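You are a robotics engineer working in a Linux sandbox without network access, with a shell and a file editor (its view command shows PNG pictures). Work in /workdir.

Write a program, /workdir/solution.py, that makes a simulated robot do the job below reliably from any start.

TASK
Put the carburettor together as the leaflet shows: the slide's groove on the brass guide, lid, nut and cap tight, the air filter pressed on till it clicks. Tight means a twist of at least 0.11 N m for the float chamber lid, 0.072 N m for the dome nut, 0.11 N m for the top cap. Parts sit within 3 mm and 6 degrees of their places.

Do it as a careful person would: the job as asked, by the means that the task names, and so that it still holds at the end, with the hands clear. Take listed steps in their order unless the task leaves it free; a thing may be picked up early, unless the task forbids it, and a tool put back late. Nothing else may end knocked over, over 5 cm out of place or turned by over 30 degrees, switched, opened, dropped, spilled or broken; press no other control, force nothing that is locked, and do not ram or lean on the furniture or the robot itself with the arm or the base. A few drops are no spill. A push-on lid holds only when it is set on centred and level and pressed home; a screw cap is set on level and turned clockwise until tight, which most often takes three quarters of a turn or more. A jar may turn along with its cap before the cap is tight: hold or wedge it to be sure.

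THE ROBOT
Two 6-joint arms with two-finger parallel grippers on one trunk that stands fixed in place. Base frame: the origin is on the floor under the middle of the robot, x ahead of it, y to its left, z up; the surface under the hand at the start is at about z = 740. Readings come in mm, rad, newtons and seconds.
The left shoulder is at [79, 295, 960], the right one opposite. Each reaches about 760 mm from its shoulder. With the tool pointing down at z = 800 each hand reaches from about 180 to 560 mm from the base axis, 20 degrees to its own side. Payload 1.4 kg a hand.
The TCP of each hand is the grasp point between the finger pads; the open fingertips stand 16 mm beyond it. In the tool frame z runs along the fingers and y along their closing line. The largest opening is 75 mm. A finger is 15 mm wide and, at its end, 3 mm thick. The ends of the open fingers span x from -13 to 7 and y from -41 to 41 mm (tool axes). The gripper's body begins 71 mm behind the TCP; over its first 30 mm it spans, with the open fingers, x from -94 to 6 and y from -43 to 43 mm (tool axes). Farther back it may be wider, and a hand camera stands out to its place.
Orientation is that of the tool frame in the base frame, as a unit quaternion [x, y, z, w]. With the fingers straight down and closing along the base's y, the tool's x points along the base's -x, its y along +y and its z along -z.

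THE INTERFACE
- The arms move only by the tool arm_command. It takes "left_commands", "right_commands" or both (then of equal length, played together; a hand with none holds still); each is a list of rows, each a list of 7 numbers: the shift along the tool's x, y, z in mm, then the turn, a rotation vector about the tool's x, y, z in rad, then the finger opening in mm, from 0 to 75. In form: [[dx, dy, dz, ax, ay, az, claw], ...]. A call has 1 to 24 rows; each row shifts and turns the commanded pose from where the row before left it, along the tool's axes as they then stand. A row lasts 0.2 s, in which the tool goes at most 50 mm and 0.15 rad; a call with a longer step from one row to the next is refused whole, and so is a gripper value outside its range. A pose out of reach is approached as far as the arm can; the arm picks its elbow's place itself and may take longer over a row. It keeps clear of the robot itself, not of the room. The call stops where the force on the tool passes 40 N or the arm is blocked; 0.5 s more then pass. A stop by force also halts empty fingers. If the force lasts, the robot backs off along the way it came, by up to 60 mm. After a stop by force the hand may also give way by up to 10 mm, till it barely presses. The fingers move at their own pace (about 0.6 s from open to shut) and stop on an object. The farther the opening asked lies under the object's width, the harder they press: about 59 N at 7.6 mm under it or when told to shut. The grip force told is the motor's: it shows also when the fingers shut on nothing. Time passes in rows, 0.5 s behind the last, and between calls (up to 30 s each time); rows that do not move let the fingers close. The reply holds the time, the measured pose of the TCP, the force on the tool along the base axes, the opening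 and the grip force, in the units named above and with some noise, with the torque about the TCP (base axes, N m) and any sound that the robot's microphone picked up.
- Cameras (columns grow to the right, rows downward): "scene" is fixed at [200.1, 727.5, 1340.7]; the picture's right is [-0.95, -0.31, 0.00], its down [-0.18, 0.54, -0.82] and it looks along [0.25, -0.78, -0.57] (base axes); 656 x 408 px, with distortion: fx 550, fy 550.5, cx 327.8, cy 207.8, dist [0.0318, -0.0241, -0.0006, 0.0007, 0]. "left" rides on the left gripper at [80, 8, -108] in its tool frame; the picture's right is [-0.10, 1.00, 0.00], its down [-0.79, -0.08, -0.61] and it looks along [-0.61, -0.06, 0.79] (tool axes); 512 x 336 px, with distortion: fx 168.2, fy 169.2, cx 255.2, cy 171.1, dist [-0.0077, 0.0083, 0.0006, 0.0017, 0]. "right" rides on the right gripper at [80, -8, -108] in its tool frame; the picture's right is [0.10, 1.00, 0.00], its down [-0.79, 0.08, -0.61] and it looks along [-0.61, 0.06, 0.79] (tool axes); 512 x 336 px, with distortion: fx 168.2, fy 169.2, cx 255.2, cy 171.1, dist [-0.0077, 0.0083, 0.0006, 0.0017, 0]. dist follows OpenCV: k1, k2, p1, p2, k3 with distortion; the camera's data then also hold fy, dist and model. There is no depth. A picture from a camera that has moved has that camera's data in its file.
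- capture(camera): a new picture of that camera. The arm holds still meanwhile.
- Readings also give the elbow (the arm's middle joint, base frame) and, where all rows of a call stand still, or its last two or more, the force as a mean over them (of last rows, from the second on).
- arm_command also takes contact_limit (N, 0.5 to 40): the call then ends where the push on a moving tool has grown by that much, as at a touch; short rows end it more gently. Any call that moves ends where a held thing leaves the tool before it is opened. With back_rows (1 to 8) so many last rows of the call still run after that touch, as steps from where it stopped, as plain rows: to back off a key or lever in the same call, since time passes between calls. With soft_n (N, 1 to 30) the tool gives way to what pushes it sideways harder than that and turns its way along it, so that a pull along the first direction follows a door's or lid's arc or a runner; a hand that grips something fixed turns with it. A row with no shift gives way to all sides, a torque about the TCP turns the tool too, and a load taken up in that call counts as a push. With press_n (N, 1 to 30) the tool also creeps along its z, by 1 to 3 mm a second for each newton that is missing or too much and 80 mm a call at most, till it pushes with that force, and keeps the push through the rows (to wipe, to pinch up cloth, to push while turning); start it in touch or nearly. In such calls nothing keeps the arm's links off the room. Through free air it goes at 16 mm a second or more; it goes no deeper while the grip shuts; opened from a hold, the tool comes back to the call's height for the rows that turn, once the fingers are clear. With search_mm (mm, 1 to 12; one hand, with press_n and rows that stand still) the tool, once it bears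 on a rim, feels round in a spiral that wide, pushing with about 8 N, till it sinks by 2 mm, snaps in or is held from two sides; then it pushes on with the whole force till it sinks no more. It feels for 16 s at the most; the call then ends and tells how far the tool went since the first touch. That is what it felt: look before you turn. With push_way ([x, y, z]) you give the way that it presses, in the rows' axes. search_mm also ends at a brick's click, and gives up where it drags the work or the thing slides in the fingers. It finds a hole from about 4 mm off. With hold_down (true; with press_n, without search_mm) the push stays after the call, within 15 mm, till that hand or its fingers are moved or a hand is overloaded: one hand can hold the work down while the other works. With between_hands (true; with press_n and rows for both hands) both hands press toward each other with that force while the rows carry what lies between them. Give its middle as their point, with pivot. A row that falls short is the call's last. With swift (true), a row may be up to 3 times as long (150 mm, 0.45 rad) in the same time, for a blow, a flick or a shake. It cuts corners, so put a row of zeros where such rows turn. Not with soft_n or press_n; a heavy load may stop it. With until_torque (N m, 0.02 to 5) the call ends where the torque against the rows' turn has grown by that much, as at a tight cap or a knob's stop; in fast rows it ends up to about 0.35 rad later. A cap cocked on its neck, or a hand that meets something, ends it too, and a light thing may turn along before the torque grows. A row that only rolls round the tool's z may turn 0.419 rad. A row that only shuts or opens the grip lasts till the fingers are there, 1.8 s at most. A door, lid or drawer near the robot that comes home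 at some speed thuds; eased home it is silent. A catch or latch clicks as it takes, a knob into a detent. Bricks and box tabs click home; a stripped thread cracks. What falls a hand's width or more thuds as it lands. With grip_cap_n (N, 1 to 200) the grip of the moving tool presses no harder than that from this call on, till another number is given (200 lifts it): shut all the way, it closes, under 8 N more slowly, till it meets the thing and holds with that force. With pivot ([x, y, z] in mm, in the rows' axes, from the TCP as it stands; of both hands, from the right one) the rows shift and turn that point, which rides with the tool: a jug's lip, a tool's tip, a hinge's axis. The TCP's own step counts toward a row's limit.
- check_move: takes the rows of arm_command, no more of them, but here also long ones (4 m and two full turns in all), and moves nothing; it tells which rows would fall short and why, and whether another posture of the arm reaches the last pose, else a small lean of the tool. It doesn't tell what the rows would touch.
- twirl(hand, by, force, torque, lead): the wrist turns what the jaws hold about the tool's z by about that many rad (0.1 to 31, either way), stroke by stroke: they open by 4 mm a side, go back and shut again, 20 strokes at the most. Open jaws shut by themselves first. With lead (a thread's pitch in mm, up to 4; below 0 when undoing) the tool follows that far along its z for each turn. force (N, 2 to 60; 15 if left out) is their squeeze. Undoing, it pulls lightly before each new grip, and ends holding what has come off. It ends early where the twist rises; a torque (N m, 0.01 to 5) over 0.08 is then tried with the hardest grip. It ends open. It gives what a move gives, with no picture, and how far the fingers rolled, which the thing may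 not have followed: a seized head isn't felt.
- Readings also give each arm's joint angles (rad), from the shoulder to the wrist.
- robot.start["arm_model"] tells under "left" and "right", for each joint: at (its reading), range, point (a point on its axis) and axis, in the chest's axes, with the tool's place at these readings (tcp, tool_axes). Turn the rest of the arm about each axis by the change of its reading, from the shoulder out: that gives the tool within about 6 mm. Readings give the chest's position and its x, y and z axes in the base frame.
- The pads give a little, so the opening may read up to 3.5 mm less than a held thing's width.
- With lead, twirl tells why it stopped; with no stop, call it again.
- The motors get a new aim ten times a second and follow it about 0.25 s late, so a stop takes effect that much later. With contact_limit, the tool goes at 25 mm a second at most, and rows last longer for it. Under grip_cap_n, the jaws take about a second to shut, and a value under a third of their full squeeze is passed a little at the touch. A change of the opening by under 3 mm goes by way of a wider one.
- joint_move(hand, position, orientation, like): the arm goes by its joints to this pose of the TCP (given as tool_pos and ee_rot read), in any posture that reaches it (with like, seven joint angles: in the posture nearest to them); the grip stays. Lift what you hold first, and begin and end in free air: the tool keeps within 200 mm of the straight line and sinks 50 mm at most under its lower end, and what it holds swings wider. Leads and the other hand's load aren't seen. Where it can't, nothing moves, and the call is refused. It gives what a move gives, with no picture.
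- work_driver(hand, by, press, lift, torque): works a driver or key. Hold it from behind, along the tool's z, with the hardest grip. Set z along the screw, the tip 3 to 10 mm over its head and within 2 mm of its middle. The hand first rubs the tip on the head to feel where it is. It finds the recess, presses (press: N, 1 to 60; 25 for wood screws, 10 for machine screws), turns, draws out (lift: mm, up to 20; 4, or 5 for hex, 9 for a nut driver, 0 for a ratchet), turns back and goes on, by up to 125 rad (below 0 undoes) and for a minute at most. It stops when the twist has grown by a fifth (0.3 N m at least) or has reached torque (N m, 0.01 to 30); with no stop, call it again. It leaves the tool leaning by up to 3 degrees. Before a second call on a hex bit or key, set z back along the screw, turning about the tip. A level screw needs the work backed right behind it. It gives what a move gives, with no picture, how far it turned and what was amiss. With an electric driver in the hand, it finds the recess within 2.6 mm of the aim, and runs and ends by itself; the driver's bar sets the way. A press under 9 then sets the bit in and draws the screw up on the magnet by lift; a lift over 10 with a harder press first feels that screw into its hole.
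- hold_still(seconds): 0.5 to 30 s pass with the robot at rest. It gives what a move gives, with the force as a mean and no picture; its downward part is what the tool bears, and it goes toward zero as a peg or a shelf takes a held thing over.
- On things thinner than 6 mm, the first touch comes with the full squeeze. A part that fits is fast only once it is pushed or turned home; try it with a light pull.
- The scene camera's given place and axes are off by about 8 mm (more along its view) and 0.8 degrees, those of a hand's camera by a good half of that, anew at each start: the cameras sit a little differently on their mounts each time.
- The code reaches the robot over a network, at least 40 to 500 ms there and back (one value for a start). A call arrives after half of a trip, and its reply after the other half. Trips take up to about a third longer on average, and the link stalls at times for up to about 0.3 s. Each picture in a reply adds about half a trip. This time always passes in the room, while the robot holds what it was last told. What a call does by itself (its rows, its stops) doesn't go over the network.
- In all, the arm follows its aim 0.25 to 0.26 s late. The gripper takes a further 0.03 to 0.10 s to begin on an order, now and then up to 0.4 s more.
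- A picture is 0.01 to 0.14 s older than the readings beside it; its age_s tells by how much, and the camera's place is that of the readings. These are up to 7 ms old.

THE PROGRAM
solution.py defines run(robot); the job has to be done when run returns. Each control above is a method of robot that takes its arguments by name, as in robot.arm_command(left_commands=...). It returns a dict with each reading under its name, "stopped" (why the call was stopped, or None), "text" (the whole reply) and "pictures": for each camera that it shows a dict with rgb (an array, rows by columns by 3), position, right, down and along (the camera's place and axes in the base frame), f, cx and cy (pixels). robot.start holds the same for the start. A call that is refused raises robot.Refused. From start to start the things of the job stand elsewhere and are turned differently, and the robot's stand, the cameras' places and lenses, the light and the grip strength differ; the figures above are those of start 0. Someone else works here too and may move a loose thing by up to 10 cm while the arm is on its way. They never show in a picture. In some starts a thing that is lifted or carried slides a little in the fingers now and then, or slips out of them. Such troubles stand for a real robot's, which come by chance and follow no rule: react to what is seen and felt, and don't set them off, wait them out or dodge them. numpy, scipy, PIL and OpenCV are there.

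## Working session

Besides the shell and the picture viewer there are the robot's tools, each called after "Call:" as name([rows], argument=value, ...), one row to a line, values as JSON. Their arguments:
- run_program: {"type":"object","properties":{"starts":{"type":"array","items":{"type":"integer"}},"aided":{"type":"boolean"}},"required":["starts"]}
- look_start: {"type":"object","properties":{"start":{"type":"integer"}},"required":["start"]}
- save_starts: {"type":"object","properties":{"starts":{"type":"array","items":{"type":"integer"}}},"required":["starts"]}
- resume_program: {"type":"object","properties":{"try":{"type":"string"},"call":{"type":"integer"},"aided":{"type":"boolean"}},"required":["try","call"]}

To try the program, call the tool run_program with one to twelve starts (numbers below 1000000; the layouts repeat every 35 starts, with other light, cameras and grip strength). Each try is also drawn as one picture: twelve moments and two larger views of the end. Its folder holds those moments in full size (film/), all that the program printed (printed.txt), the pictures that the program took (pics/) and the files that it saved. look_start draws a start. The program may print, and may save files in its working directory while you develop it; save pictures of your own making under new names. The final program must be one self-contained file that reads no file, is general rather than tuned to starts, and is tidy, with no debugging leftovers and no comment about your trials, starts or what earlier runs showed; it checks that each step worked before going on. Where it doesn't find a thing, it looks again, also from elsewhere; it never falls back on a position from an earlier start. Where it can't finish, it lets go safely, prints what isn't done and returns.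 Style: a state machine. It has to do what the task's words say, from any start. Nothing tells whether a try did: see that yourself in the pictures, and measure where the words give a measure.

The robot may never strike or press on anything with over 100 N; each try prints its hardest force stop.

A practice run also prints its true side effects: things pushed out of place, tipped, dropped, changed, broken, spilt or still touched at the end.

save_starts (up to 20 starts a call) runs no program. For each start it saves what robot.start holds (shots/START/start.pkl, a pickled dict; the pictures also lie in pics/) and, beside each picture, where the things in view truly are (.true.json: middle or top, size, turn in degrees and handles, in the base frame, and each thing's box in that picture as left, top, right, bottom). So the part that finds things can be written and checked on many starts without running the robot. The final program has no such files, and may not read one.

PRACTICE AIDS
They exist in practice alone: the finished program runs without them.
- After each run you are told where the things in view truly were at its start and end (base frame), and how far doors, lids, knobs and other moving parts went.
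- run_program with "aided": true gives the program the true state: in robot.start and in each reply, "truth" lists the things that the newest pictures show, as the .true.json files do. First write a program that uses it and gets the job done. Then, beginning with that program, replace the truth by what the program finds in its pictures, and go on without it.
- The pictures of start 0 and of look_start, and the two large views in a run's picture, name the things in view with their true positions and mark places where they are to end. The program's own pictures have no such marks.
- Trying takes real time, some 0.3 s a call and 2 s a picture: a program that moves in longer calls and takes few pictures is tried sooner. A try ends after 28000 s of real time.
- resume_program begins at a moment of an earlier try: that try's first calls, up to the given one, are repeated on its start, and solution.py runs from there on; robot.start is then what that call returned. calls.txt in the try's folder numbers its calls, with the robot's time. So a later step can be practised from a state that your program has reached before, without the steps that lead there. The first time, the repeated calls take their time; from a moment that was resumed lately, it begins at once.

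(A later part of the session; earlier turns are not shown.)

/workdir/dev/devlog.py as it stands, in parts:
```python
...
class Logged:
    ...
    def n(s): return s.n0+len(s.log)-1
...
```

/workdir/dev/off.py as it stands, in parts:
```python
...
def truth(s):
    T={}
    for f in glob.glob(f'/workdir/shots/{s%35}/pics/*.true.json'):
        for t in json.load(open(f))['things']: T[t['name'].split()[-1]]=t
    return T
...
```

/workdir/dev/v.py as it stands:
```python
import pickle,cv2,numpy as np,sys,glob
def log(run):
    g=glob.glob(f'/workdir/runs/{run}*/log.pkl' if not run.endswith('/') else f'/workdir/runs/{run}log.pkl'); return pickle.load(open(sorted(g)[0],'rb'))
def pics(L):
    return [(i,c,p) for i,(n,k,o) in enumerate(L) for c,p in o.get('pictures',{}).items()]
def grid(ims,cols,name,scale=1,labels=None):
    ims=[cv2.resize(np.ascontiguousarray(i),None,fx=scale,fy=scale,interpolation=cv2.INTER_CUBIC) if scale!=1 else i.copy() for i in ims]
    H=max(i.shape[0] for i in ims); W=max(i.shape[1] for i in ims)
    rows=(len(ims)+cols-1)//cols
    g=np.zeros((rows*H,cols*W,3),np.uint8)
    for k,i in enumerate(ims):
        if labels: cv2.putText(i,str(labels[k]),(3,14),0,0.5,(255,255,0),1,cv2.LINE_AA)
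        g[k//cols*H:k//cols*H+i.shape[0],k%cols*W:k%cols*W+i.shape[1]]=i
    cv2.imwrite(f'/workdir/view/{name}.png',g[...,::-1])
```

```bash
cd /workdir; cat dev/src/40_parts.py dev/src/50_bench.py dev/devlog.py dev/off.py dev/t17.py
```

```text
# ---------------------------------------------------------------- the parts

# Colours as log(red / green) and log(green / blue), and how far each may stray.
GREY, BRASS, GREEN = (0.01, 0.03, 0.1, 0.12), (0.22, 0.62, 0.2, 0.22), (-0.6, 0.43, 0.4, 0.3)
RED, WIRE, MAT = (0.95, 0.05, 0.45, 0.3), (0.11, 0.1, 0.08, 0.07), (0.27, 0.17, 0.08, 0.07)


class Mark:
    """A round patch of one colour on a part; the colour is not expected around it."""

    def __init__(self, colour, height, radius, x=0.0, around=0.6):
        inside = np.vstack([[0, 0, height], circle(0.7 * radius, height, 6)])
        self.colour, self.around = colour, around
        self.points = np.vstack([inside, circle(radius + 4, height, 8)]) + [x, 0, 0]


@dataclass(eq=False)
class Part:
    """What a part looks like, how it is held and where it goes; places are in the body's frame."""
    name: str
    shape: Shape
    marks: list
    width: float                 # between the fingers
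    grip: float                  # height of the grasp point over the part's foot
    force: float                 # of the grip, N
    seat: tuple = (0, 0, 0)      # of its foot when it is home
    mouth: float = 0.0           # height at which its foot meets the bore, stud or thread
    depth: float = 0.0           # how far the hand takes it past the mouth
    thread: float = 0.0          # rad from the first bite to its seat
    keyed: bool = False          # whether its turn matters


ALONG_X, ALONG_Y = turn([0, np.pi / 2, 0]), turn([-np.pi / 2, 0, 0])

# The body's origin is under the tower; x points to the brass screw and the guide, -y out of the intake.
CHAMBER, TUBE_HEIGHT, TUBE_END = -46.0, 33.7, 34.0
DOME = [(6.3 * np.cos(a), 9.7 + 6.3 * np.sin(a)) for a in np.linspace(0, np.pi / 2, 7)]

BODY = Part("body", Shape([
    Solid([(19.3, 0), (19.7, 50)], [(19.7, 50), (15.3, 50), (19.3, 0)], Pose([CHAMBER, 0, 0])),
    Solid([(16, 0), (16, 5), (13.6, 14), (13.6, 76)], [(13.6, 76), (8.8, 76), (16, 0)]),
    Solid([(11.4, -TUBE_END), (12.4, -33), (12.4, -27), (13.2, -27), (13.2, 25.5), (14.1, 25.5), (14.1, 32),
           (12.1, TUBE_END)],
          [(8.7, -TUBE_END), (11.4, -TUBE_END), (13.2, -27), (14.1, 25.5), (9, TUBE_END), (12.1, TUBE_END)],
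          Pose([0, 0, TUBE_HEIGHT], ALONG_Y)),
    Solid([(2, 12), (2, 20), (4.3, 20), (4.3, 24.4)], [(4.3, 24.4)], Pose([0, 0, 28.8], ALONG_X))]),
    [Mark(GREY, 75, 13.6, around=0.4), Mark(GREY, 49, 19.7, CHAMBER), Mark(GREY, 40, 13.6, around=0)],
    width=27.2, grip=73, force=55, keyed=True)
FLOAT = Part("float", Shape([
    Solid([(11, 0), (13.7, 2.8), (13.7, 22.6), (11, 26), (1, 26), (1, 36)], [(13.7, 2.8), (13.7, 22.6), (11, 26)])]),
    [Mark(BRASS, 22, 13.7)], width=27.4, grip=28, force=25, seat=(CHAMBER, 0, 12), mouth=50, depth=8)
LID = Part("lid", Shape([
    Solid([(15, 0), (15, 5.2), (20.8, 5.2), (20.8, 13.6), (9, 13.6), (9, 14.8), (3.8, 14.8), (3.8, 34)],
          [(20.8, 5.2), (20.8, 13.6), (3.8, 34)])]),
    [Mark(GREY, 13, 20.8), Mark(BRASS, 28, 3, around=0.3)],
    width=41.6, grip=22, force=45, seat=(CHAMBER, 0, 45), mouth=50, depth=2, thread=1130 * DEG)
UNION = Part("union", Shape([
    Solid([(8.8, 0), (8.8, 9.9), (8.1, 10.8)], [(8.8, 0), (8.8, 9.9), (3.9, 10.8)]),
    Solid([(2.7, -23), (2.7, -8)], [(2.7, -23)], Pose([0, 0, 5.8], ALONG_X))]),
    [Mark(GREEN, 8, 8.8), Mark(GREEN, 6, 2.5, -17, around=0.3)],
    width=17.6, grip=18.5, force=25, seat=(CHAMBER, 0, 61), mouth=79, depth=16, keyed=True)
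NUT = Part("nut", Shape([Solid([(7.4, 0), (7.4, 9)] + DOME, [(7.4, 0)])]),
           [Mark(BRASS, 8, 7)], width=15, grip=18, force=45, seat=(CHAMBER, 0, 74), mouth=79, depth=1,
           thread=1300 * DEG)
SLIDE = Part("slide", Shape([Solid([(8.5, 0), (8.5, 30), (2.9, 30), (2.9, 33)], [(8.5, 0), (8.5, 30)])]),
             [Mark(GREY, 30, 8.5, around=0.8)],
             width=17, grip=36, force=25, seat=(0, 0, 24), mouth=76, depth=15, keyed=True)
SPRING = Part("spring", Shape([Solid([(6, 0), (6, 30)], [(5.5, 0), (5.5, 30)])]),
              [Mark(WIRE, 25, 5.5), Mark(WIRE, 8, 5.5)], width=12, grip=35, force=12, seat=(0, 0, 54), mouth=76,
              depth=13)
CAP = Part("cap", Shape([
    Solid([(16.6, 0), (16.6, 9.6), (13.2, 14), (9.2, 18), (3.5, 20), (3.5, 25), (2.2, 25), (2.2, 29)],
          [(16.6, 0), (16.6, 9.6)])]),
    [Mark(GREY, 9, 16.6), Mark(BRASS, 24, 2.5, around=0.3)],
    width=33.2, grip=18, force=45, seat=(0, 0, 70), mouth=76, depth=3, thread=1070 * DEG)
FILTER = Part("filter", Shape([
    Solid([(17, 0), (17, 9.6), (24.6, 9.6), (24.6, 10.8), (23.7, 10.8), (23.7, 25), (24.6, 25), (24.6, 26),
           (12, 27.3), (0, 28)], [(24.6, 9.6), (24.6, 25.5)])]),
    [Mark(GREY, 26, 24.6, around=0.8)], width=48, grip=28, force=50, seat=(0, -27, TUBE_HEIGHT))

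STEPS = [FLOAT, LID, UNION, NUT, SLIDE, SPRING, CAP, FILTER]           # in the leaflet's order
BY_LOOKS = [BODY, FILTER, UNION, LID, CAP, FLOAT, NUT, SLIDE, SPRING]  # the easiest to tell first


# ---------------------------------------------------------------- finding parts

def colour_scores(views, masks, marks, centres, yaw=0.0):
    """How well the marks' colours show with the part at each of the centres."""
    scores = []
    for mark in marks:
        points = centres[:, None] + mark.points @ about_z(yaw).T
        sums, counts = 0, 0
        for view, free in zip(views, masks):
            seen = view.sample(np.dstack([view.likeness(mark.colour) * free, free]), view.project(points))
            nearness = (200 / np.linalg.norm(centres - view.pose.p, axis=1))[:, None] ** 2
            sums, counts = sums + seen[..., 0] * nearness, counts + seen[..., 1] * nearness
        inside, around = (sums[:, part].sum(1) / (counts[:, part].sum(1) + 0.5) for part in (slice(7), slice(7, 15)))
        scores.append(np.maximum(inside - mark.around * around, 0))
    return np.array(scores)


def spread_for(part):
    return LEVEL_TURNED if part in (BODY, UNION) else LEVEL


def find(views, part, shape, centres, known):
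    """The likeliest place of a standing part among the centres, and how sure that is."""
    masks = [view.free_of(known) for view in views]
    first = colour_scores(views, masks, part.marks[:1], centres)[0]
    peaks = []
    while len(peaks) < 10 and first.max(initial=0) > 0.12:
        peaks.append(centres[first.argmax()])
        first[np.linalg.norm(centres - peaks[-1], axis=1) < 14] = 0
    best = (None, 0.0)
    yaws = np.arange(0, 360, 10) * DEG if spread_for(part) is LEVEL_TURNED else [0.0]
    scores = np.array([colour_scores(views, masks, part.marks, np.array(peaks), yaw).mean(0) for yaw in yaws if peaks])
    for i, peak in enumerate(peaks):
        near = nearest_views(views, peak + UP * shape.height / 2)
        place = Pose(peak, about_z(yaws[scores[:, i].argmax()]))
        place = best_shift(near, shape, place, level_shifts(3 + shape.radius / 6, 1.3), known)[0]
        place, share = refine(near, shape, place, spread_for(part), screens=known)
        sure = share * colour_scores(views, masks, part.marks, place.p[None], place.yaw).mean()
        best = max(best, (place, sure), key=lambda found: found[1])
        if DEBUG: DEBUG.append((part.name, place, share, sure))
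    return best


def nearest_views(views, point, count=5):
    return sorted((view for view in views if view.shows(point[None])[0]),
                  key=lambda view: length(view.pose.p - point))[:count]


# ---------------------------------------------------------------- what the robot knows of the bench

# Places of the left hand for the first pictures as (x, y, z, yaw, lean); the right hand mirrors them.
SURVEY = [(300, 80, 880, -10, 0), (400, 120, 870, -55, 10), (480, 110, 880, 10, 25),
          (380, 60, 870, 45, -5), (520, 20, 880, -25, 35), (340, 20, 850, -85, 15)]


class Bench:
    """The arms, the map and the places of the parts."""

    def __init__(self, robot):
        self.link = Link(robot)
        self.arms = [Arm(self.link, side) for side in ("left", "right")]
        self.map = BenchMap()
        self.views = []
        self.places = {}

    def capture(self, arm):
        return View(self.link.call("capture", camera=arm.side)["pictures"][arm.side], arm)

    def look(self, arm):
        """Takes a picture and corrects the arm's pose by the map."""
        view = self.capture(arm)
        view.located = self.map.locate(view, (8, 4))
        if view.located:
            arm.drift = view.pose @ arm.model_camera(view.q).inverse()
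            self.map.add(view)
        return view

    def go(self, arm, pose, claw=None):
        arm.drift = Pose()
        q = arm.solve(pose, arm.seed_for(pose))
        if q is None:
            raise Trouble("out of reach")
        arm.swing(q, claw)

    def park(self, arm):
        self.go(arm, Pose([230, np.sign(arm.base[1]) * 300, 980], tool_axes(0)))

    def survey(self):
        self.park(self.arms[1])
        for arm in self.arms:
            side = np.sign(arm.base[1])
            for x, y, z, yaw, lean in SURVEY:
                self.go(arm, Pose([x, side * y, z], tool_axes(side * yaw * DEG, lean * DEG)))
                self.views.append(self.capture(arm))
            self.park(arm)
            arm.seen_mount = fit_mount(self.views[-len(SURVEY):], arm.seen_mount)
        self.views = calibrate(self.views, self.arms, self.map)
        adjust_bundle(self.views, self.arms, self.map)


import pickle, time as _time, traceback, os, glob, json, sys
np.set_printoptions(precision=2, suppress=True, linewidth=170)
START=int(os.getcwd().split('start')[-1].split('_')[0])
class Logged:
    def __init__(s,robot,n0=0): s._r=robot; s.start=robot.start; s.Refused=robot.Refused; s.log=[('start',{},robot.start)]; s.t0=_time.time(); s.n0=n0
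    def __getattr__(s,n):
        if n.startswith('__'): raise AttributeError(n)
        def f(**k):
            o=getattr(s._r,n)(**k); s.log.append((n,k,o))
            x={a:b for a,b in o.items() if not a.startswith(('left_','right_','chest','left joints','right joints')) and a not in('text','time','pictures','truth','taken') and b}
            for l in o.get('text','').split('\n'):
                if l and l.split(':')[0] not in o and n!='capture' and not l.startswith('truth'): x[l[:150]]=1
            if x: print('  [%d] %s'%(s.n,n),x)
            return o
        return f
    @property
    def n(s): return s.n0+len(s.log)-1
    def save(s):
        pickle.dump(s.log,open('log.pkl','wb')); print('calls',s.n,'pics',sum(n=='capture' for n,_,_ in s.log),'real %.0f s'%(_time.time()-s.t0),'cpu %.0f'%_time.process_time())
class _P(pickle.Pickler):
    def persistent_id(s,o):
        if isinstance(o,Logged): return 'robot'
        if isinstance(o,type) and globals().get(o.__name__) is o and o.__module__==__name__: return 'c:'+o.__name__
class _U(pickle.Unpickler):
    def persistent_load(s,i): return s.robot if i=='robot' else globals()[i[2:]]
def checkpoint(B,name):
    r=B.link.robot; _P(open(f'ck_{name}.pkl','wb')).dump((r.n,B)); print('CHECKPOINT',name,'call',r.n)
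def restore(robot,path):
    u=_U(open(path,'rb')); u.robot=robot; robot.n0,B=u.load(); return B
def truth0():
    T={}
    for f in glob.glob(f'/workdir/shots/{START%35}/pics/*.true.json'):
        for t in json.load(open(f))['things']: T[t['name'].split()[-1]]=t
    return T
def tpose(n,t): return standing(*t['centre'][:2],t['yaw']*DEG)@Pose({'body':[21,-4,0],'union':[7,0,0]}.get(n,[0,0,0]))
def near(V,X,n): return sorted([v for v in V if v.shows(np.array([X],float))[0]],key=lambda v:length(v.pose.p-X))[:n]
def upright(v,X,half=30,px=8):
    X=np.array(X,float); a=X-v.pose.p; d=length(a); a/=d; r=unit(np.cross(a,UP)); dn=np.cross(a,r)
    u,w=np.meshgrid(np.arange(-half*px,half*px)/px,np.arange(-half*px,half*px)/px)
    uv=v.project(X+u[...,None]*r+w[...,None]*dn).astype(np.float32)
    im=cv2.remap(np.clip(255*(v.rgb/255)**.75,0,255).astype(np.uint8),uv,None,cv2.INTER_CUBIC)
    return im,lambda P:np.stack([(P-v.pose.p)@r,(P-v.pose.p)@dn],-1)/((P-v.pose.p)@a)[...,None]*d*px+half*px
_snaps=[0]
def snap(v,X,things=(),label='',half=50):
    im,pr=upright(v,X,half,200/half)
    for k,(shape,pose) in enumerate(things):
        for p in pr(pose(seen_edges(v,shape,pose)[0])):
            if np.abs(p).max()<1e4: cv2.circle(im,tuple(int(c) for c in np.round(p*16)),10,[(0,255,255),(255,255,0),(255,0,255)][k%3],-1,cv2.LINE_AA,4)
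    cv2.putText(im,f'{_snaps[0]} {label}',(3,14),0,.5,(255,255,0),1,cv2.LINE_AA); cv2.imwrite('snap%03d.jpg'%_snaps[0],im[:400,:400,::-1]); _snaps[0]+=1
def from_truth(B):
    T=truth0(); off=np.zeros(3)
    for n in('filter','body','lid','float','cap','union','nut','slide','spring'):
        if n not in T: continue
        P=tpose(n,T[n]); W=near(B.views,P.p+[0,0,15],6)
        Q,sc=best_shift(W,SHAPES[n],P.shifted(off),level_shifts(22 if n=='filter' else 5,1.1)); Q,sh=refine(W,SHAPES[n],Q,LEVEL_TURNED if n in('body','union') else LEVEL)
        if n=='filter': off=Q.p-P.p
        B.places[n]=Q; print(n,Q.p,Q.p-P.p,'%.2f %.2f'%(sc,sh))
def run(robot):
    robot=Logged(robot)
    try: main(robot)
    except Exception: traceback.print_exc(file=sys.stdout)
    finally: robot.save()
import sys,glob,pickle,json,time; sys.path.insert(0,'/workdir/dev')
from v import grid,log,pics
for f in sorted(glob.glob('/workdir/dev/src/*.py')): exec(compile(open(f).read(),f,'exec'))
np.set_printoptions(precision=2, suppress=True, linewidth=170)
SURV=[0,1,9,13,16,17,19,20,21,23,31,33]
def truth(s):
    T={}
    for f in glob.glob(f'/workdir/shots/{s%35}/pics/*.true.json'):
        for t in json.load(open(f))['things']: T[t['name'].split()[-1]]=t
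    return T
class FakeRobot:
    def __init__(s,L): s.start=L[0][2]
def load_views(L,sides=('left','right')):
    link=Link(FakeRobot(L)); arms={s:Arm(link,s) for s in sides}; cast={s:grey_of_gripper(L[0][2]['pictures'][s]) for s in arms}; V=[]
    for i,(n,k,o) in enumerate(L):
        if 'left_tool_pos' in o: link.readings=o
        if 'aim' in o: arms[[x[:-9] for x in k if x.endswith('_commands')][0]].aim=o['aim']
        if n=='capture' and k['camera'] in arms:
            a=arms[k['camera']]; v=View(o['pictures'][a.side],a); v.i=i; V.append(v)
    return list(arms.values()),V
def show(v): return np.clip(255*(v.rgb/255)**.75,0,255).astype(np.uint8)
def upright(v,X,half=30,px=8):
    X=np.array(X,float); a=X-v.pose.p; d=length(a); a/=d; r=unit(np.cross(a,UP)); dn=np.cross(a,r)
    u,w=np.meshgrid(np.arange(-half*px,half*px)/px,np.arange(-half*px,half*px)/px)
    uv=v.project(X+u[...,None]*r+w[...,None]*dn).astype(np.float32)
    im=cv2.remap(show(v),uv,None,cv2.INTER_CUBIC)
    def pr(P):
        Y=np.array(P)-v.pose.p; return np.stack([Y@r,Y@dn],-1)/(Y@a)[...,None]*d*px+half*px
    return im,pr
def draw(im,pts,col=(0,255,255),r=12):
    for p in np.reshape(pts,(-1,2)):
        if np.isfinite(p).all() and np.abs(p).max()<1e4: cv2.circle(im,tuple(int(v) for v in np.round(p*16)),r,col,-1,cv2.LINE_AA,4)
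def tpose(n,t): return standing(*t['centre'][:2],t['yaw']*DEG)@Pose({'body':[21,-4,0],'union':[7,0,0]}.get(n,[0,0,0]))
def near(V,X,n):
    ok=[v for v in V if v.shows(np.array([X],float))[0]]
    return sorted(ok,key=lambda v:length(v.pose.p-X))[:n]
def overlay(v,things,X,half=30,px=6):
    im,pr=upright(v,X,half,px)
    for shape,pose in things: draw(im,pr(pose(seen_edges(v,shape,pose)[0])))
    return im
def survey(s):
    arms,V=load_views(log('007_start%d/'%s)); A,poses=pickle.load(open('/workdir/dev/cal%d.pkl'%s,'rb'))
    for a,(e,m) in zip(arms,A): a.errors=e; a.seen_mount=Pose(*m)
    V=[v for v in V if v.i in poses]
    for v in V: v.pose=Pose(*poses[v.i])
    return arms,V
def true_places(s): return {n:Pose(*p) for n,p in pickle.load(open('/workdir/dev/places%d.pkl'%s,'rb')).items()}
from off import *
import off
for s in map(int,sys.argv[1:]):
    t=time.time(); arms,V=survey(s); PL=true_places(s); known=[]; out=''
    C=np.array([[x,y,TABLE] for x in range(160,740,4) for y in range(-320,320,4)],float)
    for part in BY_LOOKS:
        off.DEBUG=D=[0]; P,sure=find(V,part,part.shape,C,known); T=PL[part.name]
        good=[d for d in D[1:] if length(d[1].p-T.p)<3]; bad=[d[3] for d in D[1:] if length(d[1].p-T.p)>12]
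        e=length(P.p-T.p) if P else 999; out+=' %s %.2f/%.2f%s'%(part.name[:3],max([d[3] for d in good],default=0),max(bad,default=0),'' if e<1.5 and (part not in(BODY,UNION) or abs(wrap(P.yaw-T.yaw))<.06) else ' ERR%.0f'%e)
        known.append((part.shape,P if e<3 else T))
    print(s,out,'%.0fs'%(time.time()-t))
```

```bash
cd /workdir; cat dev/x.py; cat dev/e14.py dev/e15.py dev/e16.py
```

```text
GRIPS={'float':(27.4,27),'lid':(41.6,22),'union':(17.6,18),'nut':(15,17.5),'slide':(17,36),'spring':(12,34),'cap':(33.2,17.5),'filter':(48,28),'body':(27,72)}
def st(a,tag=''):
    r=a.link.readings; print('   ',tag,'t',r['time'],'p',a.pose.p,'tilt %.1f'%(180-a.pose.tilt/DEG),'F',np.array(a.reading('ft_force')),'T',np.array(a.reading('ft_torque')),'op',a.opening,a.reading('grasp_force'),'lag',((a.aim-a.q)*1000).round())
def tru(B,*names):
    for t in B.link.robot.log[-1][2].get('truth',[]) or []:
        if t['name'].split()[-1] in names: print('      TRUE',t['name'],t['centre'],t['yaw'],t['tilt'],t['foot_top_z'])
def pick(B,a,n,yaw,force=20,lean=0,h=None):
    w,h0=GRIPS[n]; h=h or h0; sp=LEVEL_TURNED if n in('body','union') else LEVEL
    G=lambda:Pose(B.places[n].p+UP*h,tool_axes(yaw,lean)); sc=[(SHAPES[m],P) for m,P in B.places.items() if m!=n]
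    back=unit((a.base-G().p)*[1,1,0]); k=next(k for k in range(0,100,5) if a.solve(G().raised(100).shifted(k*back),a.seed_for(G()),.2) is not None)
    B.go(a,G().raised(100).shifted(k*back),min(75,w+24)); a.glide(G().raised(50),12); v=B.look(a)
    P,sh=refine([v],SHAPES[n],B.places[n],sp,screens=sc); print('pick',n,v.located,P.p-B.places[n].p,'%.2f'%sh); B.places[n]=P
    a.glide(G()); a.trim(G(),(1,1,1.5,1.5,1.5,5),tries=3); v=B.look(a); st(a,'at')
    P,sh=refine([v],SHAPES[n],P,sp,screens=sc); print('  down',v.located,P.p-B.places[n].p,'%.2f'%sh,'in tool',(v.tool.inverse()@P).p); snap(v,P.p+UP*15,[(SHAPES[n],P)],n+' open')
    a.grip(0,grip_cap_n=force); st(a,'shut'); v=B.look(a)
    P,sh=refine([v],SHAPES[n],P,sp,screens=sc); H=v.tool.inverse()@P; print('  shut',v.located,'%.2f'%sh,H.p)
    a.glide(a.pose.raised(25),5); a.glide(a.pose.raised(max(860-a.pose.p[2],10)).shifted(k*back),15); v=B.look(a)
    H.p[1]=0; P,s_=best_shift([v],SHAPES[n],v.tool@H,np.arange(-5,5.1,.5)[:,None]*v.tool.R[:,0])
    P,sh=refine([v],SHAPES[n],P,(3,.3,0,0,0,0),axes=v.tool.R); H2=v.tool.inverse()@P; print('  up',v.located,'%.2f'%sh,H.step_to(H2)); snap(v,P.p+UP*15,[(SHAPES[n],P)],n+' held'); st(a,'up')
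    B.places.pop(n); return H2
def over(B,a,n,H,target,yaw,gap=4,off=(0,0,0)):
    R=tool_axes(yaw); G=lambda:Pose(B.places['body'](target)+off-R@H.p,R)
    B.go(a,G().raised(55)); v=B.look(a)
    P,sh=refine([v],BODY,B.places['body'],LEVEL_TURNED,screens=[(SHAPES[n],v.tool@H)]); print('over',v.located,B.places['body'].step_to(P),'%.2f'%sh); B.places['body']=P
    a.glide(G().raised(gap),8); v=B.look(a)
    P,sh=refine([v],BODY,B.places['body'],LEVEL_TURNED,screens=[(SHAPES[n],v.tool@H)]); print('  low',v.located,B.places['body'].step_to(P),'%.2f'%sh); B.places['body']=P
    ok=a.trim(G().raised(gap),(.5,.5,2,1.2,1.2,8),H.p,tries=5); print('  trim',ok,a.miss(G(),H.p))
    snap(v,P(target),[(BODY,P),(SHAPES[n],v.tool@H)],n+' over'); return G()
def peek(B,a,X,label,things=(),names=()):
    v=B.look(a); snap(v,X,things,label); tru(B,*names); return v
def arc(a,centre,angle,step=.11):
    P=a.pose; q=a.q; n=int(abs(angle)/step)+1; path=[]
    for i in range(1,n+1):
        q=a.solve(P.turned_about(centre,UP*angle*i/n),q,0); path.append(q)
    return path
def rebody(B,a,screens=(),things=(),label=''):
    v=B.look(a); P0=B.places['body']; best=(-1,None)
    for d in np.arange(-100,31,4):
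        Q=P0.turned_about(B.axis(),UP*d*DEG); Q,sc=best_shift([v],BODY,Q,level_shifts(6,1.5),screens=[(s,Q@p) for s,p in screens])
        if sc>best[0]: best=(sc,Q)
    P,sh=refine([v],BODY,best[1],LEVEL_TURNED,screens=[(s,best[1]@p) for s,p in screens]); B.places['body']=P
    print('  body',v.located,'sh %.2f'%sh,P.p,'yaw %.1f'%(P.yaw/DEG)); snap(v,B.axis()+UP*50,[(BODY,P)]+[(s,P@p) for s,p in screens],label); return v
def strokes(B,a,n,at,z,y0,y1,forces,w,grip=40,first=True):
    B.axis=lambda:B.places["body"](at*[1,1,0])
    for F in forces:
        c=B.axis(); S=Pose(c+UP*z,tool_axes(B.places['body'].yaw+y0*DEG))
        if not first:
            a.follow(arc(a,c,wrap(S.yaw-a.pose.yaw) if 0 else (S.yaw-a.pose.yaw+.5)%(2*np.pi)-.5,.125)); a.trim(S,(1,1,1.5,1.5,1.5,8),tries=3); print('  miss',a.miss(S)); a.relax(); a.grip(0,grip_cap_n=grip)
        first=False; q=a.q; pt=a.pose.inverse()(c+UP*at[2]); f=-UP*F
        path=[q]*3+arc(a,c,-(y0-y1)*DEG); a.push(path,[f/3,2*f/3]+[f]*(len(path)-2),pt)
        print('F',F,'lag beyond strain',((a.aim-a.q-a.strain(a.q,f,pt))*1000).round()); a.relax()
        a.grip(w+9); rebody(B,a,[(SHAPES[n],Pose(at))],label=n); tru(B,n,'body')
    del B.axis
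def skin(shape):
    out=[]
    for s in shape.solids:
        for i in range(len(s.radii)-1):
            for t in np.linspace(0,1,int(np.hypot(s.radii[i+1]-s.radii[i],s.heights[i+1]-s.heights[i])/4)+2):
                r=s.radii[i]+t*(s.radii[i+1]-s.radii[i]); h=s.heights[i]+t*(s.heights[i+1]-s.heights[i]); a=np.linspace(0,2*np.pi,int(1.6*r)+3)
                out.append(s.at(np.c_[r*np.cos(a),r*np.sin(a),0*a+h]))
    return np.vstack(out)
def best_yaw(B,a,n,yaws,op,skip=()):
    w,h=GRIPS[n]; pts=np.vstack([P(skin(SHAPES[m])) for m,P in B.places.items() if m!=n and m not in skip]); out=[]
    for y in yaws:
        G=Pose(B.places[n].p+UP*h,tool_axes(y*DEG))
        if a.solve(G,a.seed_for(G)) is not None: out.append((round(min(Hand(G.raised(d),op).clearance(pts) for d in(0,10,20,40)),1),y))
    print(n,'yaws',out); return max(out)[1]*DEG
def turns(B,a,n,at,z,y0,y1,forces,w,grip=40,first=True,things=(),names=()):
    B.axis=lambda:B.places["body"](at*[1,1,0])
    for F in forces:
        c=B.axis(); S=Pose(c+UP*z,tool_axes(y0))
        if not first:
            a.follow(arc(a,c,(S.yaw-a.pose.yaw+.5)%(2*np.pi)-.5,.125)); a.trim(S,(1,1,1.5,1.5,1.5,4),tries=3); m=a.miss(S); a.relax(); a.grip(0,grip_cap_n=grip); print('  miss',m,'op',a.opening,end=' ')
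        first=False; q=a.q; pt=a.pose.inverse()(c+UP*at[2]); f=-UP*F
        path=[q]*3+arc(a,c,y1-y0); a.push(path,[f/3,2*f/3]+[f]*(len(path)-2),pt)
        print('F',F,'z %.1f op %.1f'%(a.pose.p[2],a.opening),'lag beyond strain',((a.aim-a.q-a.strain(a.q,f,pt))*1000).round()); a.relax()
        a.grip(w+14); rebody(B,a,things,label=n); tru(B,n,'body',*names)
    del B.axis
def tru(B,*names):
    print('      TRUE',' | '.join('%s %s %.0f t%.0f z%.0f'%(t['name'].split()[-1],t['centre'][:2],t['yaw'],t['tilt'],t['foot_top_z'][0]) for t in B.link.robot.log[-1][2].get('truth',[]) or [] if t['name'].split()[-1] in names))
def lower(a,z,step=4):
    keep=a.bias.copy(),a.friction.copy(); stuck=0; xy=a.pose.p[:2]; R=a.pose.R; zs=[]
    while a.pose.p[2]>z+1 and stuck<2:
        z0=a.pose.p[2]; a.glide(Pose([*xy,max(z0-step,z-1)],R),step/2); a.bias,a.friction=keep[0].copy(),keep[1].copy()
        stuck=stuck+1 if z0-a.pose.p[2]<1 else 0; zs.append(a.pose.p[2])
    print('   lower',np.array(zs),'xy',a.pose.p[:2]-xy,'F',np.array(a.reading('ft_force')))
def find_body(B,a,guess,screens=()):
    v=B.look(a); P,s=best_shift([v],BODY,guess,level_shifts(12,1.2)); P,sh=refine([v],BODY,P,LEVEL_TURNED,screens=[(s,P@p) for s,p in screens]); B.places['body']=P; print('body',P.p,P.yaw/DEG,sh); snap(v,P.p+UP*50,[(BODY,P)],'body')
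def lag6(a): return (a.aim-a.motors)[5]*1000
def together(B,aims):
    rows={a.side+'_commands':a.rows_to(A,a.claw) for a,A in aims.items()}; n=max(map(len,rows.values()))
    for a,A in aims.items(): r=rows[a.side+'_commands']; r+=[[0]*6+[a.claw]]*(n-len(r)); a.aim=A[-1]
    return B.link.call('arm_command',**rows)
exec(open('/workdir/dev/x.py').read())
def main(robot):
    B=restore(robot,'/workdir/runs/027_start0/ck_cap.pkl'); L,R=B.arms; a=L
    th=[(SHAPES['lid'],Pose(CHAMBER+[0,0,45])),(SHAPES['cap'],Pose([0,0,70]))]
    find_body(B,L,standing(424,81,119*DEG),th)
    c=B.places['body'].p; S=Pose(c+UP*87.5,tool_axes(35*DEG))
    a.follow(arc(a,c,120*DEG,.125)); print('free ccw',lag6(a)); a.follow(arc(a,c,-25*DEG,.08),rest=0); print('free cw',lag6(a),a.reading('ft_torque'))
    a.trim(S,(1,1,1.5,1.5,1.5,8),tries=3); a.relax(); a.grip(0,grip_cap_n=55)
    pt=a.pose.inverse()(B.places['body']([-20,0,73])); ax=a.pose.inverse()(B.places['body']([-15,0,73]))
    for F in(10,14,20,26,30):
        q=a.q; f=-UP*F; c=a.pose(ax)
        path=[q]*3+arc(a,c,-25*DEG,.08); a.push(path,[f/3,2*f/3]+[f]*(len(path)-2),pt,rest=0)
        print('F',F,'lag beyond strain',((a.aim-a.q-a.strain(a.q,f,pt))*1000).round(),a.reading('ft_force'),a.reading('ft_torque'),a.pose.p,'%.1f'%(180-a.pose.tilt/DEG),end=' ')
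        robot.hold_still(seconds=1); B.link.readings=robot.log[-1][2]; print('later',((a.aim-a.q-a.strain(a.q,f,pt))*1000).round()); a.relax(); B.look(a); tru(B,'body','cap')
exec(open('/workdir/dev/x.py').read())
def main(robot):
    B=restore(robot,'/workdir/runs/027_start0/ck_cap.pkl'); L,R=B.arms; a=L
    th=[(SHAPES['lid'],Pose(CHAMBER+[0,0,45])),(SHAPES['cap'],Pose([0,0,70]))]
    find_body(B,L,standing(424,81,119*DEG),th)
    c=B.places['body'].p; S=Pose(c+UP*87.5,tool_axes(35*DEG))
    a.follow(arc(a,c,95*DEG,.125)); a.trim(S,(1,1,1.5,1.5,1.5,8),tries=3); a.relax(); a.grip(0,grip_cap_n=55)
    HB=a.pose.inverse()@B.places['body']
    a.glide(a.pose.raised(45),6); st(a,'lifted'); B.look(a); tru(B,'body')
    G=standing(375,85,25*DEG)@HB.inverse(); a.glide(G.raised(45),10); a.glide(G.raised(6),6); lower(a,G.p[2]-2); a.relax(); a.grip(55); a.glide(a.pose.raised(40),10)
    find_body(B,L,standing(375,85,25*DEG),th); tru(B,'body','filter')
    B.go(L,Pose([330,200,900],tool_axes(-65*DEG,20*DEG)))
    B.places['filter']=standing(429,3); GRIPS['filter']=(48,22)
    for n in('cap','spring','slide','nut'): B.places.pop(n,0)
    H=pick(B,R,'filter',20*DEG,force=50,lean=50*DEG); print(H.p,turn_vector(H.R))
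    B.H=H; B.go(R,Pose([410,-50,880],tool_axes(-20*DEG,0))); checkpoint(B,'filterheld')
    P=B.places['body']; T=tool_axes(P.yaw-np.pi/2,30*DEG); G=Pose(P([0,26,TUBE_HEIGHT])-T@[-2,0,4],T)
    pts=np.vstack([P(skin(BODY))]+[(P@p)(skin(s)) for s,p in th]); print('clear',Hand(G,42).clearance(pts))
    B.go(L,G.shifted(-T[:,2]*70),42); L.glide(G.shifted(-T[:,2]*25),8); find_body(B,L,P,th); P=B.places['body']; G=Pose(P([0,26,TUBE_HEIGHT])-T@[-2,0,4],T)
    L.glide(G,5); L.trim(G,(1,1,1.5,1.5,1.5,2),tries=4); L.relax(); L.grip(0,grip_cap_n=55); st(L,'braced'); find_body(B,L,P,th); tru(B,'body')
    checkpoint(B,'braced')
exec(open('/workdir/dev/x.py').read())
def main(robot):
    B=restore(robot,'/workdir/runs/030_start0/ck_braced.pkl'); L,R=B.arms; H=B.H; S=SHAPES['filter']
    v=B.look(R); P,sh=refine([v],S,v.tool@H,(3,.3,3,0,6,0),axes=v.tool.R); H=v.tool.inverse()@P; print('H',H.p,turn_vector(H.R),sh,P([0,0,14])); tru(B,'filter')
    def goal(gap):
        P=B.places['body']; T=tool_axes(P.yaw-np.pi/2,-40*DEG); ax=T@H.R[:,2]; c=np.cross(ax,-P.R[:,1]); T=turn(c)@T
        return Pose(P([0,-TUBE_END-gap,TUBE_HEIGHT])-T@H.p,T)
    th=[(SHAPES['lid'],Pose(CHAMBER+[0,0,45])),(SHAPES['cap'],Pose([0,0,70]))]
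    B.go(R,goal(30).raised(50)); R.glide(goal(20),8)
    def see(label):
        v=B.look(R); P0=B.places['body']; P,sh=refine([v],BODY,P0,LEVEL_TURNED,screens=[(S,v.tool@H)]+[(s,P0@p) for s,p in th]); B.places['body']=P
        print(label,v.located,P0.step_to(P),'%.2f'%sh,'filter in body',(P.inverse()@v.tool@H).p,P.R.T@v.tool.R@H.R[:,2]); snap(v,P([0,-34,33]),[(BODY,P),(S,v.tool@H)],label); tru(B,'filter','body')
    see('far'); R.glide(goal(4),4); see('near'); print(R.trim(goal(4),(1,1,.6,1.5,1.5,1.5),H.p,tries=5)); see('trimmed')
    checkpoint(B,'filternear')
    R.glide(goal(-8),3); see('touch')
    P=B.places['body']; d=P.R[:,1]; ptL=L.pose.inverse()(P([0,26,TUBE_HEIGHT])); qL,qR=L.q,R.q; last=0
    for F in(5,10,15,20,25):
        Fs=list(np.linspace(last,F,5)[1:])+[F]; last=F
        together(B,{R:[qR+R.bias+R.strain(qR,d*f,H.p) for f in Fs],L:[qL+L.bias+L.strain(qL,-d*f,ptL) for f in Fs]})
        print('F',F,R.reading('ft_force'),L.reading('ft_force'),P.inverse()(R.pose(H.p)),P.inverse()(L.pose(ptL)),B.link.sounds)
        if B.link.sounds: break
    see('pushed')
    qL,qR=L.q,R.q; together(B,{R:list(np.linspace(R.aim,qR+R.bias,6)[1:]),L:list(np.linspace(L.aim,qL+L.bias,6)[1:])}); see('relaxed')
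    R.grip(66); R.glide(R.pose.shifted(-R.pose.R[:,2]*50),8); L.grip(40); L.glide(L.pose.shifted(-L.pose.R[:,2]*60),8); see('free')
    checkpoint(B,'done')
```

```bash
cd /workdir; cat dev/e12.py dev/e13.py; cat dev/v.py dev/snaps.py dev/t14.py dev/t11.py; ls runs
```

```text
exec(open('/workdir/dev/x.py').read())
def main(robot):
    B=restore(robot,'/workdir/runs/021_start0/ck_slide.pkl'); L,R=B.arms
    L.glide(L.pose.raised(30),10); B.park(L)
    GRIPS['spring']=(12,38); X=B.places['body']([0,0,76])
    for n in('spring','cap'):
        H=pick(B,R,n,25*DEG,force=10 if n=='spring' else 40,lean=20*DEG,h=36 if n=='spring' else 20)
        G=Pose([380,-40 if n=='spring' else 20,740]-tool_axes(.5,20*DEG)@H.p+[0,0,0] if n=='spring' else [345,25,740]-tool_axes(.5,20*DEG)@H.p,tool_axes(.5,20*DEG)); B.go(R,G.raised(50)); R.glide(G.raised(8)); lower(R,G.p[2]-1); R.relax(); R.grip(60); B.look(R); tru(B,n); B.places[n]=standing(*(R.pose@H).p[:2]); R.glide(R.pose.raised(100),15)
    B.park(R)
    H=pick(B,L,'spring',-120*DEG,force=10)
    G=over(B,L,'spring',H,np.array([0,0,76]),-30*DEG)
    checkpoint(B,'springover')
    lower(L,816+18)
    peek(B,L,X,'in',[(SHAPES['spring'],L.pose@H)],['spring','slide','body'])
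    L.relax(); L.grip(36); peek(B,L,X,'open',[],['spring','slide','body'])
    L.glide(L.pose.raised(30),8); peek(B,L,X,'up',[],['spring','slide','body'])
    checkpoint(B,'spring')
    L.glide(L.pose.raised(20),8)
    H=pick(B,L,'cap',-100*DEG,force=40)
    G=over(B,L,'cap',H,np.array([0,0,90]),60*DEG)
    checkpoint(B,'capover')
    lower(L,816+H.p[2]-8); peek(B,L,X,'in',[(SHAPES['cap'],L.pose@H)],['spring','cap','body'])
    checkpoint(B,'capin')
exec(open('/workdir/dev/x.py').read())
def main(robot):
    B=restore(robot,'/workdir/runs/026_start0/ck_capin.pkl'); L,R=B.arms
    th=[(SHAPES['lid'],Pose(CHAMBER+[0,0,45])),(SHAPES['cap'],Pose([0,0,71]))]
    for k in range(14):
        y=B.places['body'].yaw
        turns(B,L,'cap',np.array([0,0,73.]),73+17.5-min(k*.4,3),60*DEG,-60*DEG,[14],33,things=th,names=['spring'],first=k==0)
        if abs(wrap(B.places['body'].yaw-y))>10*DEG: break
    checkpoint(B,'cap')
import pickle,cv2,numpy as np,sys,glob
def log(run):
    g=glob.glob(f'/workdir/runs/{run}*/log.pkl' if not run.endswith('/') else f'/workdir/runs/{run}log.pkl'); return pickle.load(open(sorted(g)[0],'rb'))
def pics(L):
    return [(i,c,p) for i,(n,k,o) in enumerate(L) for c,p in o.get('pictures',{}).items()]
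def grid(ims,cols,name,scale=1,labels=None):
    ims=[cv2.resize(np.ascontiguousarray(i),None,fx=scale,fy=scale,interpolation=cv2.INTER_CUBIC) if scale!=1 else i.copy() for i in ims]
    H=max(i.shape[0] for i in ims); W=max(i.shape[1] for i in ims)
    rows=(len(ims)+cols-1)//cols
    g=np.zeros((rows*H,cols*W,3),np.uint8)
    for k,i in enumerate(ims):
        if labels: cv2.putText(i,str(labels[k]),(3,14),0,0.5,(255,255,0),1,cv2.LINE_AA)
        g[k//cols*H:k//cols*H+i.shape[0],k%cols*W:k%cols*W+i.shape[1]]=i
    cv2.imwrite(f'/workdir/view/{name}.png',g[...,::-1])
import sys,glob,cv2; sys.path.insert(0,'/workdir/dev')
from v import grid
fs=sorted(glob.glob(f'/workdir/runs/{sys.argv[1]}/snap*.jpg'))
if len(sys.argv)>2: fs=[fs[i] for i in eval('np.r_[%s]'%sys.argv[2],{'np':__import__('numpy')}) if i<len(fs)]
print(len(fs)); grid([cv2.imread(f)[...,::-1] for f in fs[:16]],4,'a')
from off import *
ims=[]
for s in(1,20,31,9,16,33):
    arms,V=survey(s); tot=np.zeros(BenchMap.SHAPE+(3,)); w=np.zeros(BenchMap.SHAPE); fg=w.copy()
    for v in V:
        ys,xs=np.mgrid[:v.size[1]:4,:v.size[0]:4]; pts=v.pose(v.rays(np.c_[xs.ravel(),ys.ravel()])*300)
        free=cv2.resize((~Hand(v.tool,v.opening).hides(pts,v.pose.p,3)).reshape(xs.shape).astype(np.float32),v.size)*v.valid
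        both,d=v.from_above(np.dstack([free,v.bench]).astype(np.float32),BenchMap.CORNER,BenchMap.SHAPE,TABLE+5); rgb,_=v.from_above(v.rgb,BenchMap.CORNER,BenchMap.SHAPE,TABLE+5)
        k=(both[...,0]>.99)/d**2*(d<600); w+=k; fg+=k*(1-both[...,1]); tot+=rgb*k[...,None]
    im=np.clip(255*(tot/(w[...,None]+1e-12)/255)**.7,0,255).astype(np.uint8); oc=(fg/(w+1e-12))
    im[...,2]=np.where(oc>.8,255,im[...,2]); im=np.ascontiguousarray(im[::-1,::-1])
    for n,P in true_places(s).items(): cv2.circle(im,(int(799-(P.p[1]+400)),int(699-(P.p[0]-100))),24,(0,255,0),1)
    ims.append(cv2.resize(im,None,fx=.66,fy=.66,interpolation=cv2.INTER_AREA))
grid(ims,3,'a',labels=[1,20,31,9,16,33])
from off import *
L=log(sys.argv[1]+'/'); side=sys.argv[2]; lo,hi=map(int,sys.argv[3:5])
for i,(n,k,o) in enumerate(L):
    if lo<=i<hi and side+'_tool_pos' in o:
        print(i,n,len(k.get(side+'_commands',[])),o['time'],o[side+'_tool_pos'],(np.array(o[side+'_joint angles'])[[0,1,3,4,5,6]]*1000).round(),o[side+'_ft_force'],o[side+'_opening'])
002_start1
004_start0
005_start0
006_start0
007_start0
007_start1
007_start13
007_start16
007_start17
007_start19
007_start20
007_start21
007_start23
007_start31
007_start33
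007_start9
008_start0
008_start9
009_start0
009_start9
010_start0
011_start0
012_start0
013_start0
014_start0
015_start0
016_start0
017_start0
018_start0
019_start0
020_start0
021_start0
022_start0
023_start0
024_start0
025_start0
026_start0
027_start0
028_start0
029_start0
030_start0
031_start0
```

View /workdir/start0/pics/000_scene.png

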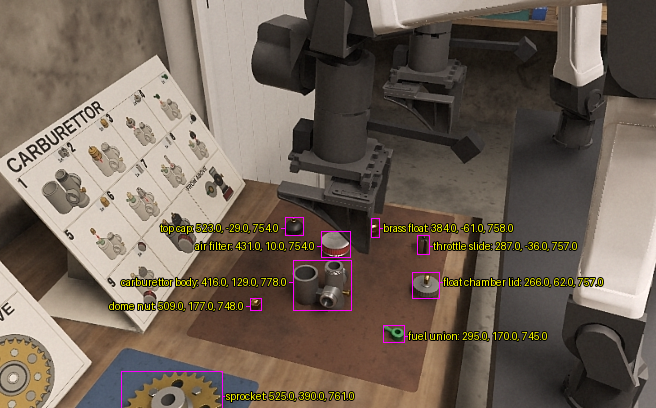

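```bash
cd /workdir/dev; python t14.py; python - <<'E'
from off import *
for s in range(35):
    T=truth(s); print(s,' '.join('%s %d,%d'%(n[:3],*T[n]['centre'][:2])+(('/%d'%T[n]['yaw']) if n=='body' else '') for n in('body','float','lid','union','nut','slide','spring','cap','filter') if n in T))
print(truth(0).keys())
E
```

```text
0 bod 416,129/180 flo 384,-61 lid 266,62 uni 295,170 nut 509,177 sli 287,-36 spr 496,-111 cap 523,-29 fil 431,10
1 bod 500,-96/-35 flo 437,164 lid 268,61 uni 377,95 nut 406,6 sli 274,-67 spr 352,-65 cap 311,-204 fil 241,163
2 bod 424,9/-107 flo 524,-130 lid 415,-116 uni 343,-95 nut 274,7 sli 482,162 spr 244,-70 cap 265,94 fil 329,71
3 bod 493,2/76 flo 292,98 lid 356,157 uni 399,26 nut 455,80 sli 422,-158 spr 461,179 cap 318,-13 fil 273,-132
4 bod 352,-102/-17 flo 536,24 lid 431,5 uni 346,138 nut 303,75 sli 476,74 spr 490,181 cap 246,82 fil 564,171
5 bod 430,-66/-79 flo 570,-165 lid 363,32 uni 381,95 nut 454,-178 sli 589,4 spr 503,-126 cap 320,-160 fil 520,-4
6 bod 542,-80/25 flo 389,63 lid 262,138 uni 549,138 nut 445,-135 sli 402,-149 spr 434,-20 cap 355,-68 fil 490,36
7 bod 458,105/148 flo 551,261 lid 365,83 uni 417,15 nut 594,93 sli 541,153 spr 562,85 cap 416,-36 fil 612,7
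8 bod 430,63/142 flo 418,146 lid 532,-38 uni 519,186 nut 574,47 sli 468,185 spr 288,131 cap 365,153 fil 296,-7
9 bod 414,-138/-1 flo 434,-56 lid 528,-158 uni 557,75 nut 412,23 sli 617,-92 spr 600,-126 cap 611,-229 fil 564,-20
10 bod 589,14/1 flo 467,206 lid 565,265 uni 469,148 nut 362,55 sli 486,54 spr 342,-24 cap 416,-75 fil 533,133
11 bod 388,-34/-152 flo 550,-98 lid 370,208 uni 547,57 nut 576,160 sli 345,-153 spr 570,-55 cap 448,-132 fil 607,38
12 bod 452,124/-78 flo 529,190 lid 467,24 uni 342,256 nut 264,3 sli 250,-60 spr 276,48 cap 425,-61 fil 317,155
13 bod 259,-84/99 flo 479,-43 lid 265,136 uni 343,-75 nut 300,-221 sli 428,0 spr 352,-167 cap 398,68 fil 487,-206
14 bod 489,126/-101 flo 469,-120 lid 478,0 uni 564,46 nut 517,-57 sli 560,-40 spr 422,0 cap 566,140 fil 603,-134
15 bod 530,55/158 flo 513,166 lid 340,-162 uni 441,122 nut 443,34 sli 414,167 spr 351,-73 cap 314,59 fil 249,-17
16 bod 413,-7/14 flo 570,21 lid 515,160 uni 342,-159 nut 468,-98 sli 649,49 spr 619,-101 cap 584,78 fil 360,183
17 bod 423,-132/83 flo 372,162 lid 548,124 uni 488,-43 nut 368,16 sli 346,-137 spr 584,-58 cap 536,-204 fil 468,61
18 bod 485,0/-96 flo 291,-17 lid 266,-178 uni 229,-76 nut 325,-257 sli 422,-195 spr 387,-185 cap 402,-108 fil 518,-192
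19 bod 434,-96/165 flo 188,-20 lid 443,-209 uni 292,-35 nut 191,-127 sli 428,62 spr 250,-133 cap 314,29 fil 330,-118
20 bod 451,-150/59 flo 699,134 lid 454,96 uni 479,-39 nut 568,-38 sli 324,-89 spr 390,-31 cap 655,36 fil 341,138
21 bod 307,-89/-61 flo 194,3 lid 442,-132 uni 472,-68 nut 204,-149 sli 468,60 spr 255,-205 cap 277,-260 fil 393,-251
22 bod 460,-66/98 flo 529,202 lid 361,205 uni 422,50 nut 623,64 sli 410,136 spr 381,-119 cap 308,82 fil 604,-40
23 bod 392,-13/-99 flo 557,205 lid 690,-35 uni 547,83 nut 569,15 sli 498,38 spr 374,-105 cap 629,130 fil 487,-95
24 bod 284,-118/-53 flo 540,-159 lid 297,21 uni 351,100 nut 242,-268 sli 497,-113 spr 357,-262 cap 449,-68 fil 414,-195
25 bod 394,23/80 flo 506,97 lid 342,118 uni 603,2 nut 557,33 sli 441,210 spr 613,58 cap 567,-111 fil 436,-102
26 bod 542,62/-133 flo 334,235 lid 423,211 uni 359,166 nut 403,128 sli 433,9 spr 440,-119 cap 536,208 fil 365,-88
27 bod 345,-40/-151 flo 439,78 lid 247,148 uni 236,-62 nut 433,-155 sli 334,142 spr 513,-123 cap 451,-3 fil 195,-120
28 bod 500,40/153 flo 375,-31 lid 363,131 uni 280,85 nut 225,-34 sli 340,60 spr 319,-72 cap 522,-162 fil 404,-139
29 bod 481,56/77 flo 502,196 lid 356,16 uni 388,209 nut 394,69 sli 368,-52 spr 449,137 cap 562,-26 fil 279,-20
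30 bod 498,-68/-165 flo 279,106 lid 205,164 uni 471,86 nut 460,-190 sli 403,-83 spr 282,-190 cap 372,-155 fil 290,-66
31 bod 432,-66/-173 flo 564,6 lid 581,254 uni 513,160 nut 296,-14 sli 544,100 spr 612,44 cap 392,162 fil 447,72
32 bod 437,18/103 flo 449,-95 lid 517,52 uni 355,-12 nut 360,-102 sli 348,-186 spr 425,95 cap 578,181 fil 542,-62
33 bod 422,-5/117 flo 276,-193 lid 420,89 uni 361,150 nut 344,-66 sli 472,129 spr 448,-85 cap 465,-145 fil 393,-131
34 bod 507,-125/90 flo 437,-179 lid 290,70 uni 319,-136 nut 463,10 sli 427,68 spr 342,55 cap 313,-34 fil 245,-89
dict_keys(['body', 'float', 'union', 'slide', 'spring', 'lid', 'nut', 'cap', 'filter', 'sprocket', 'hub'])
```

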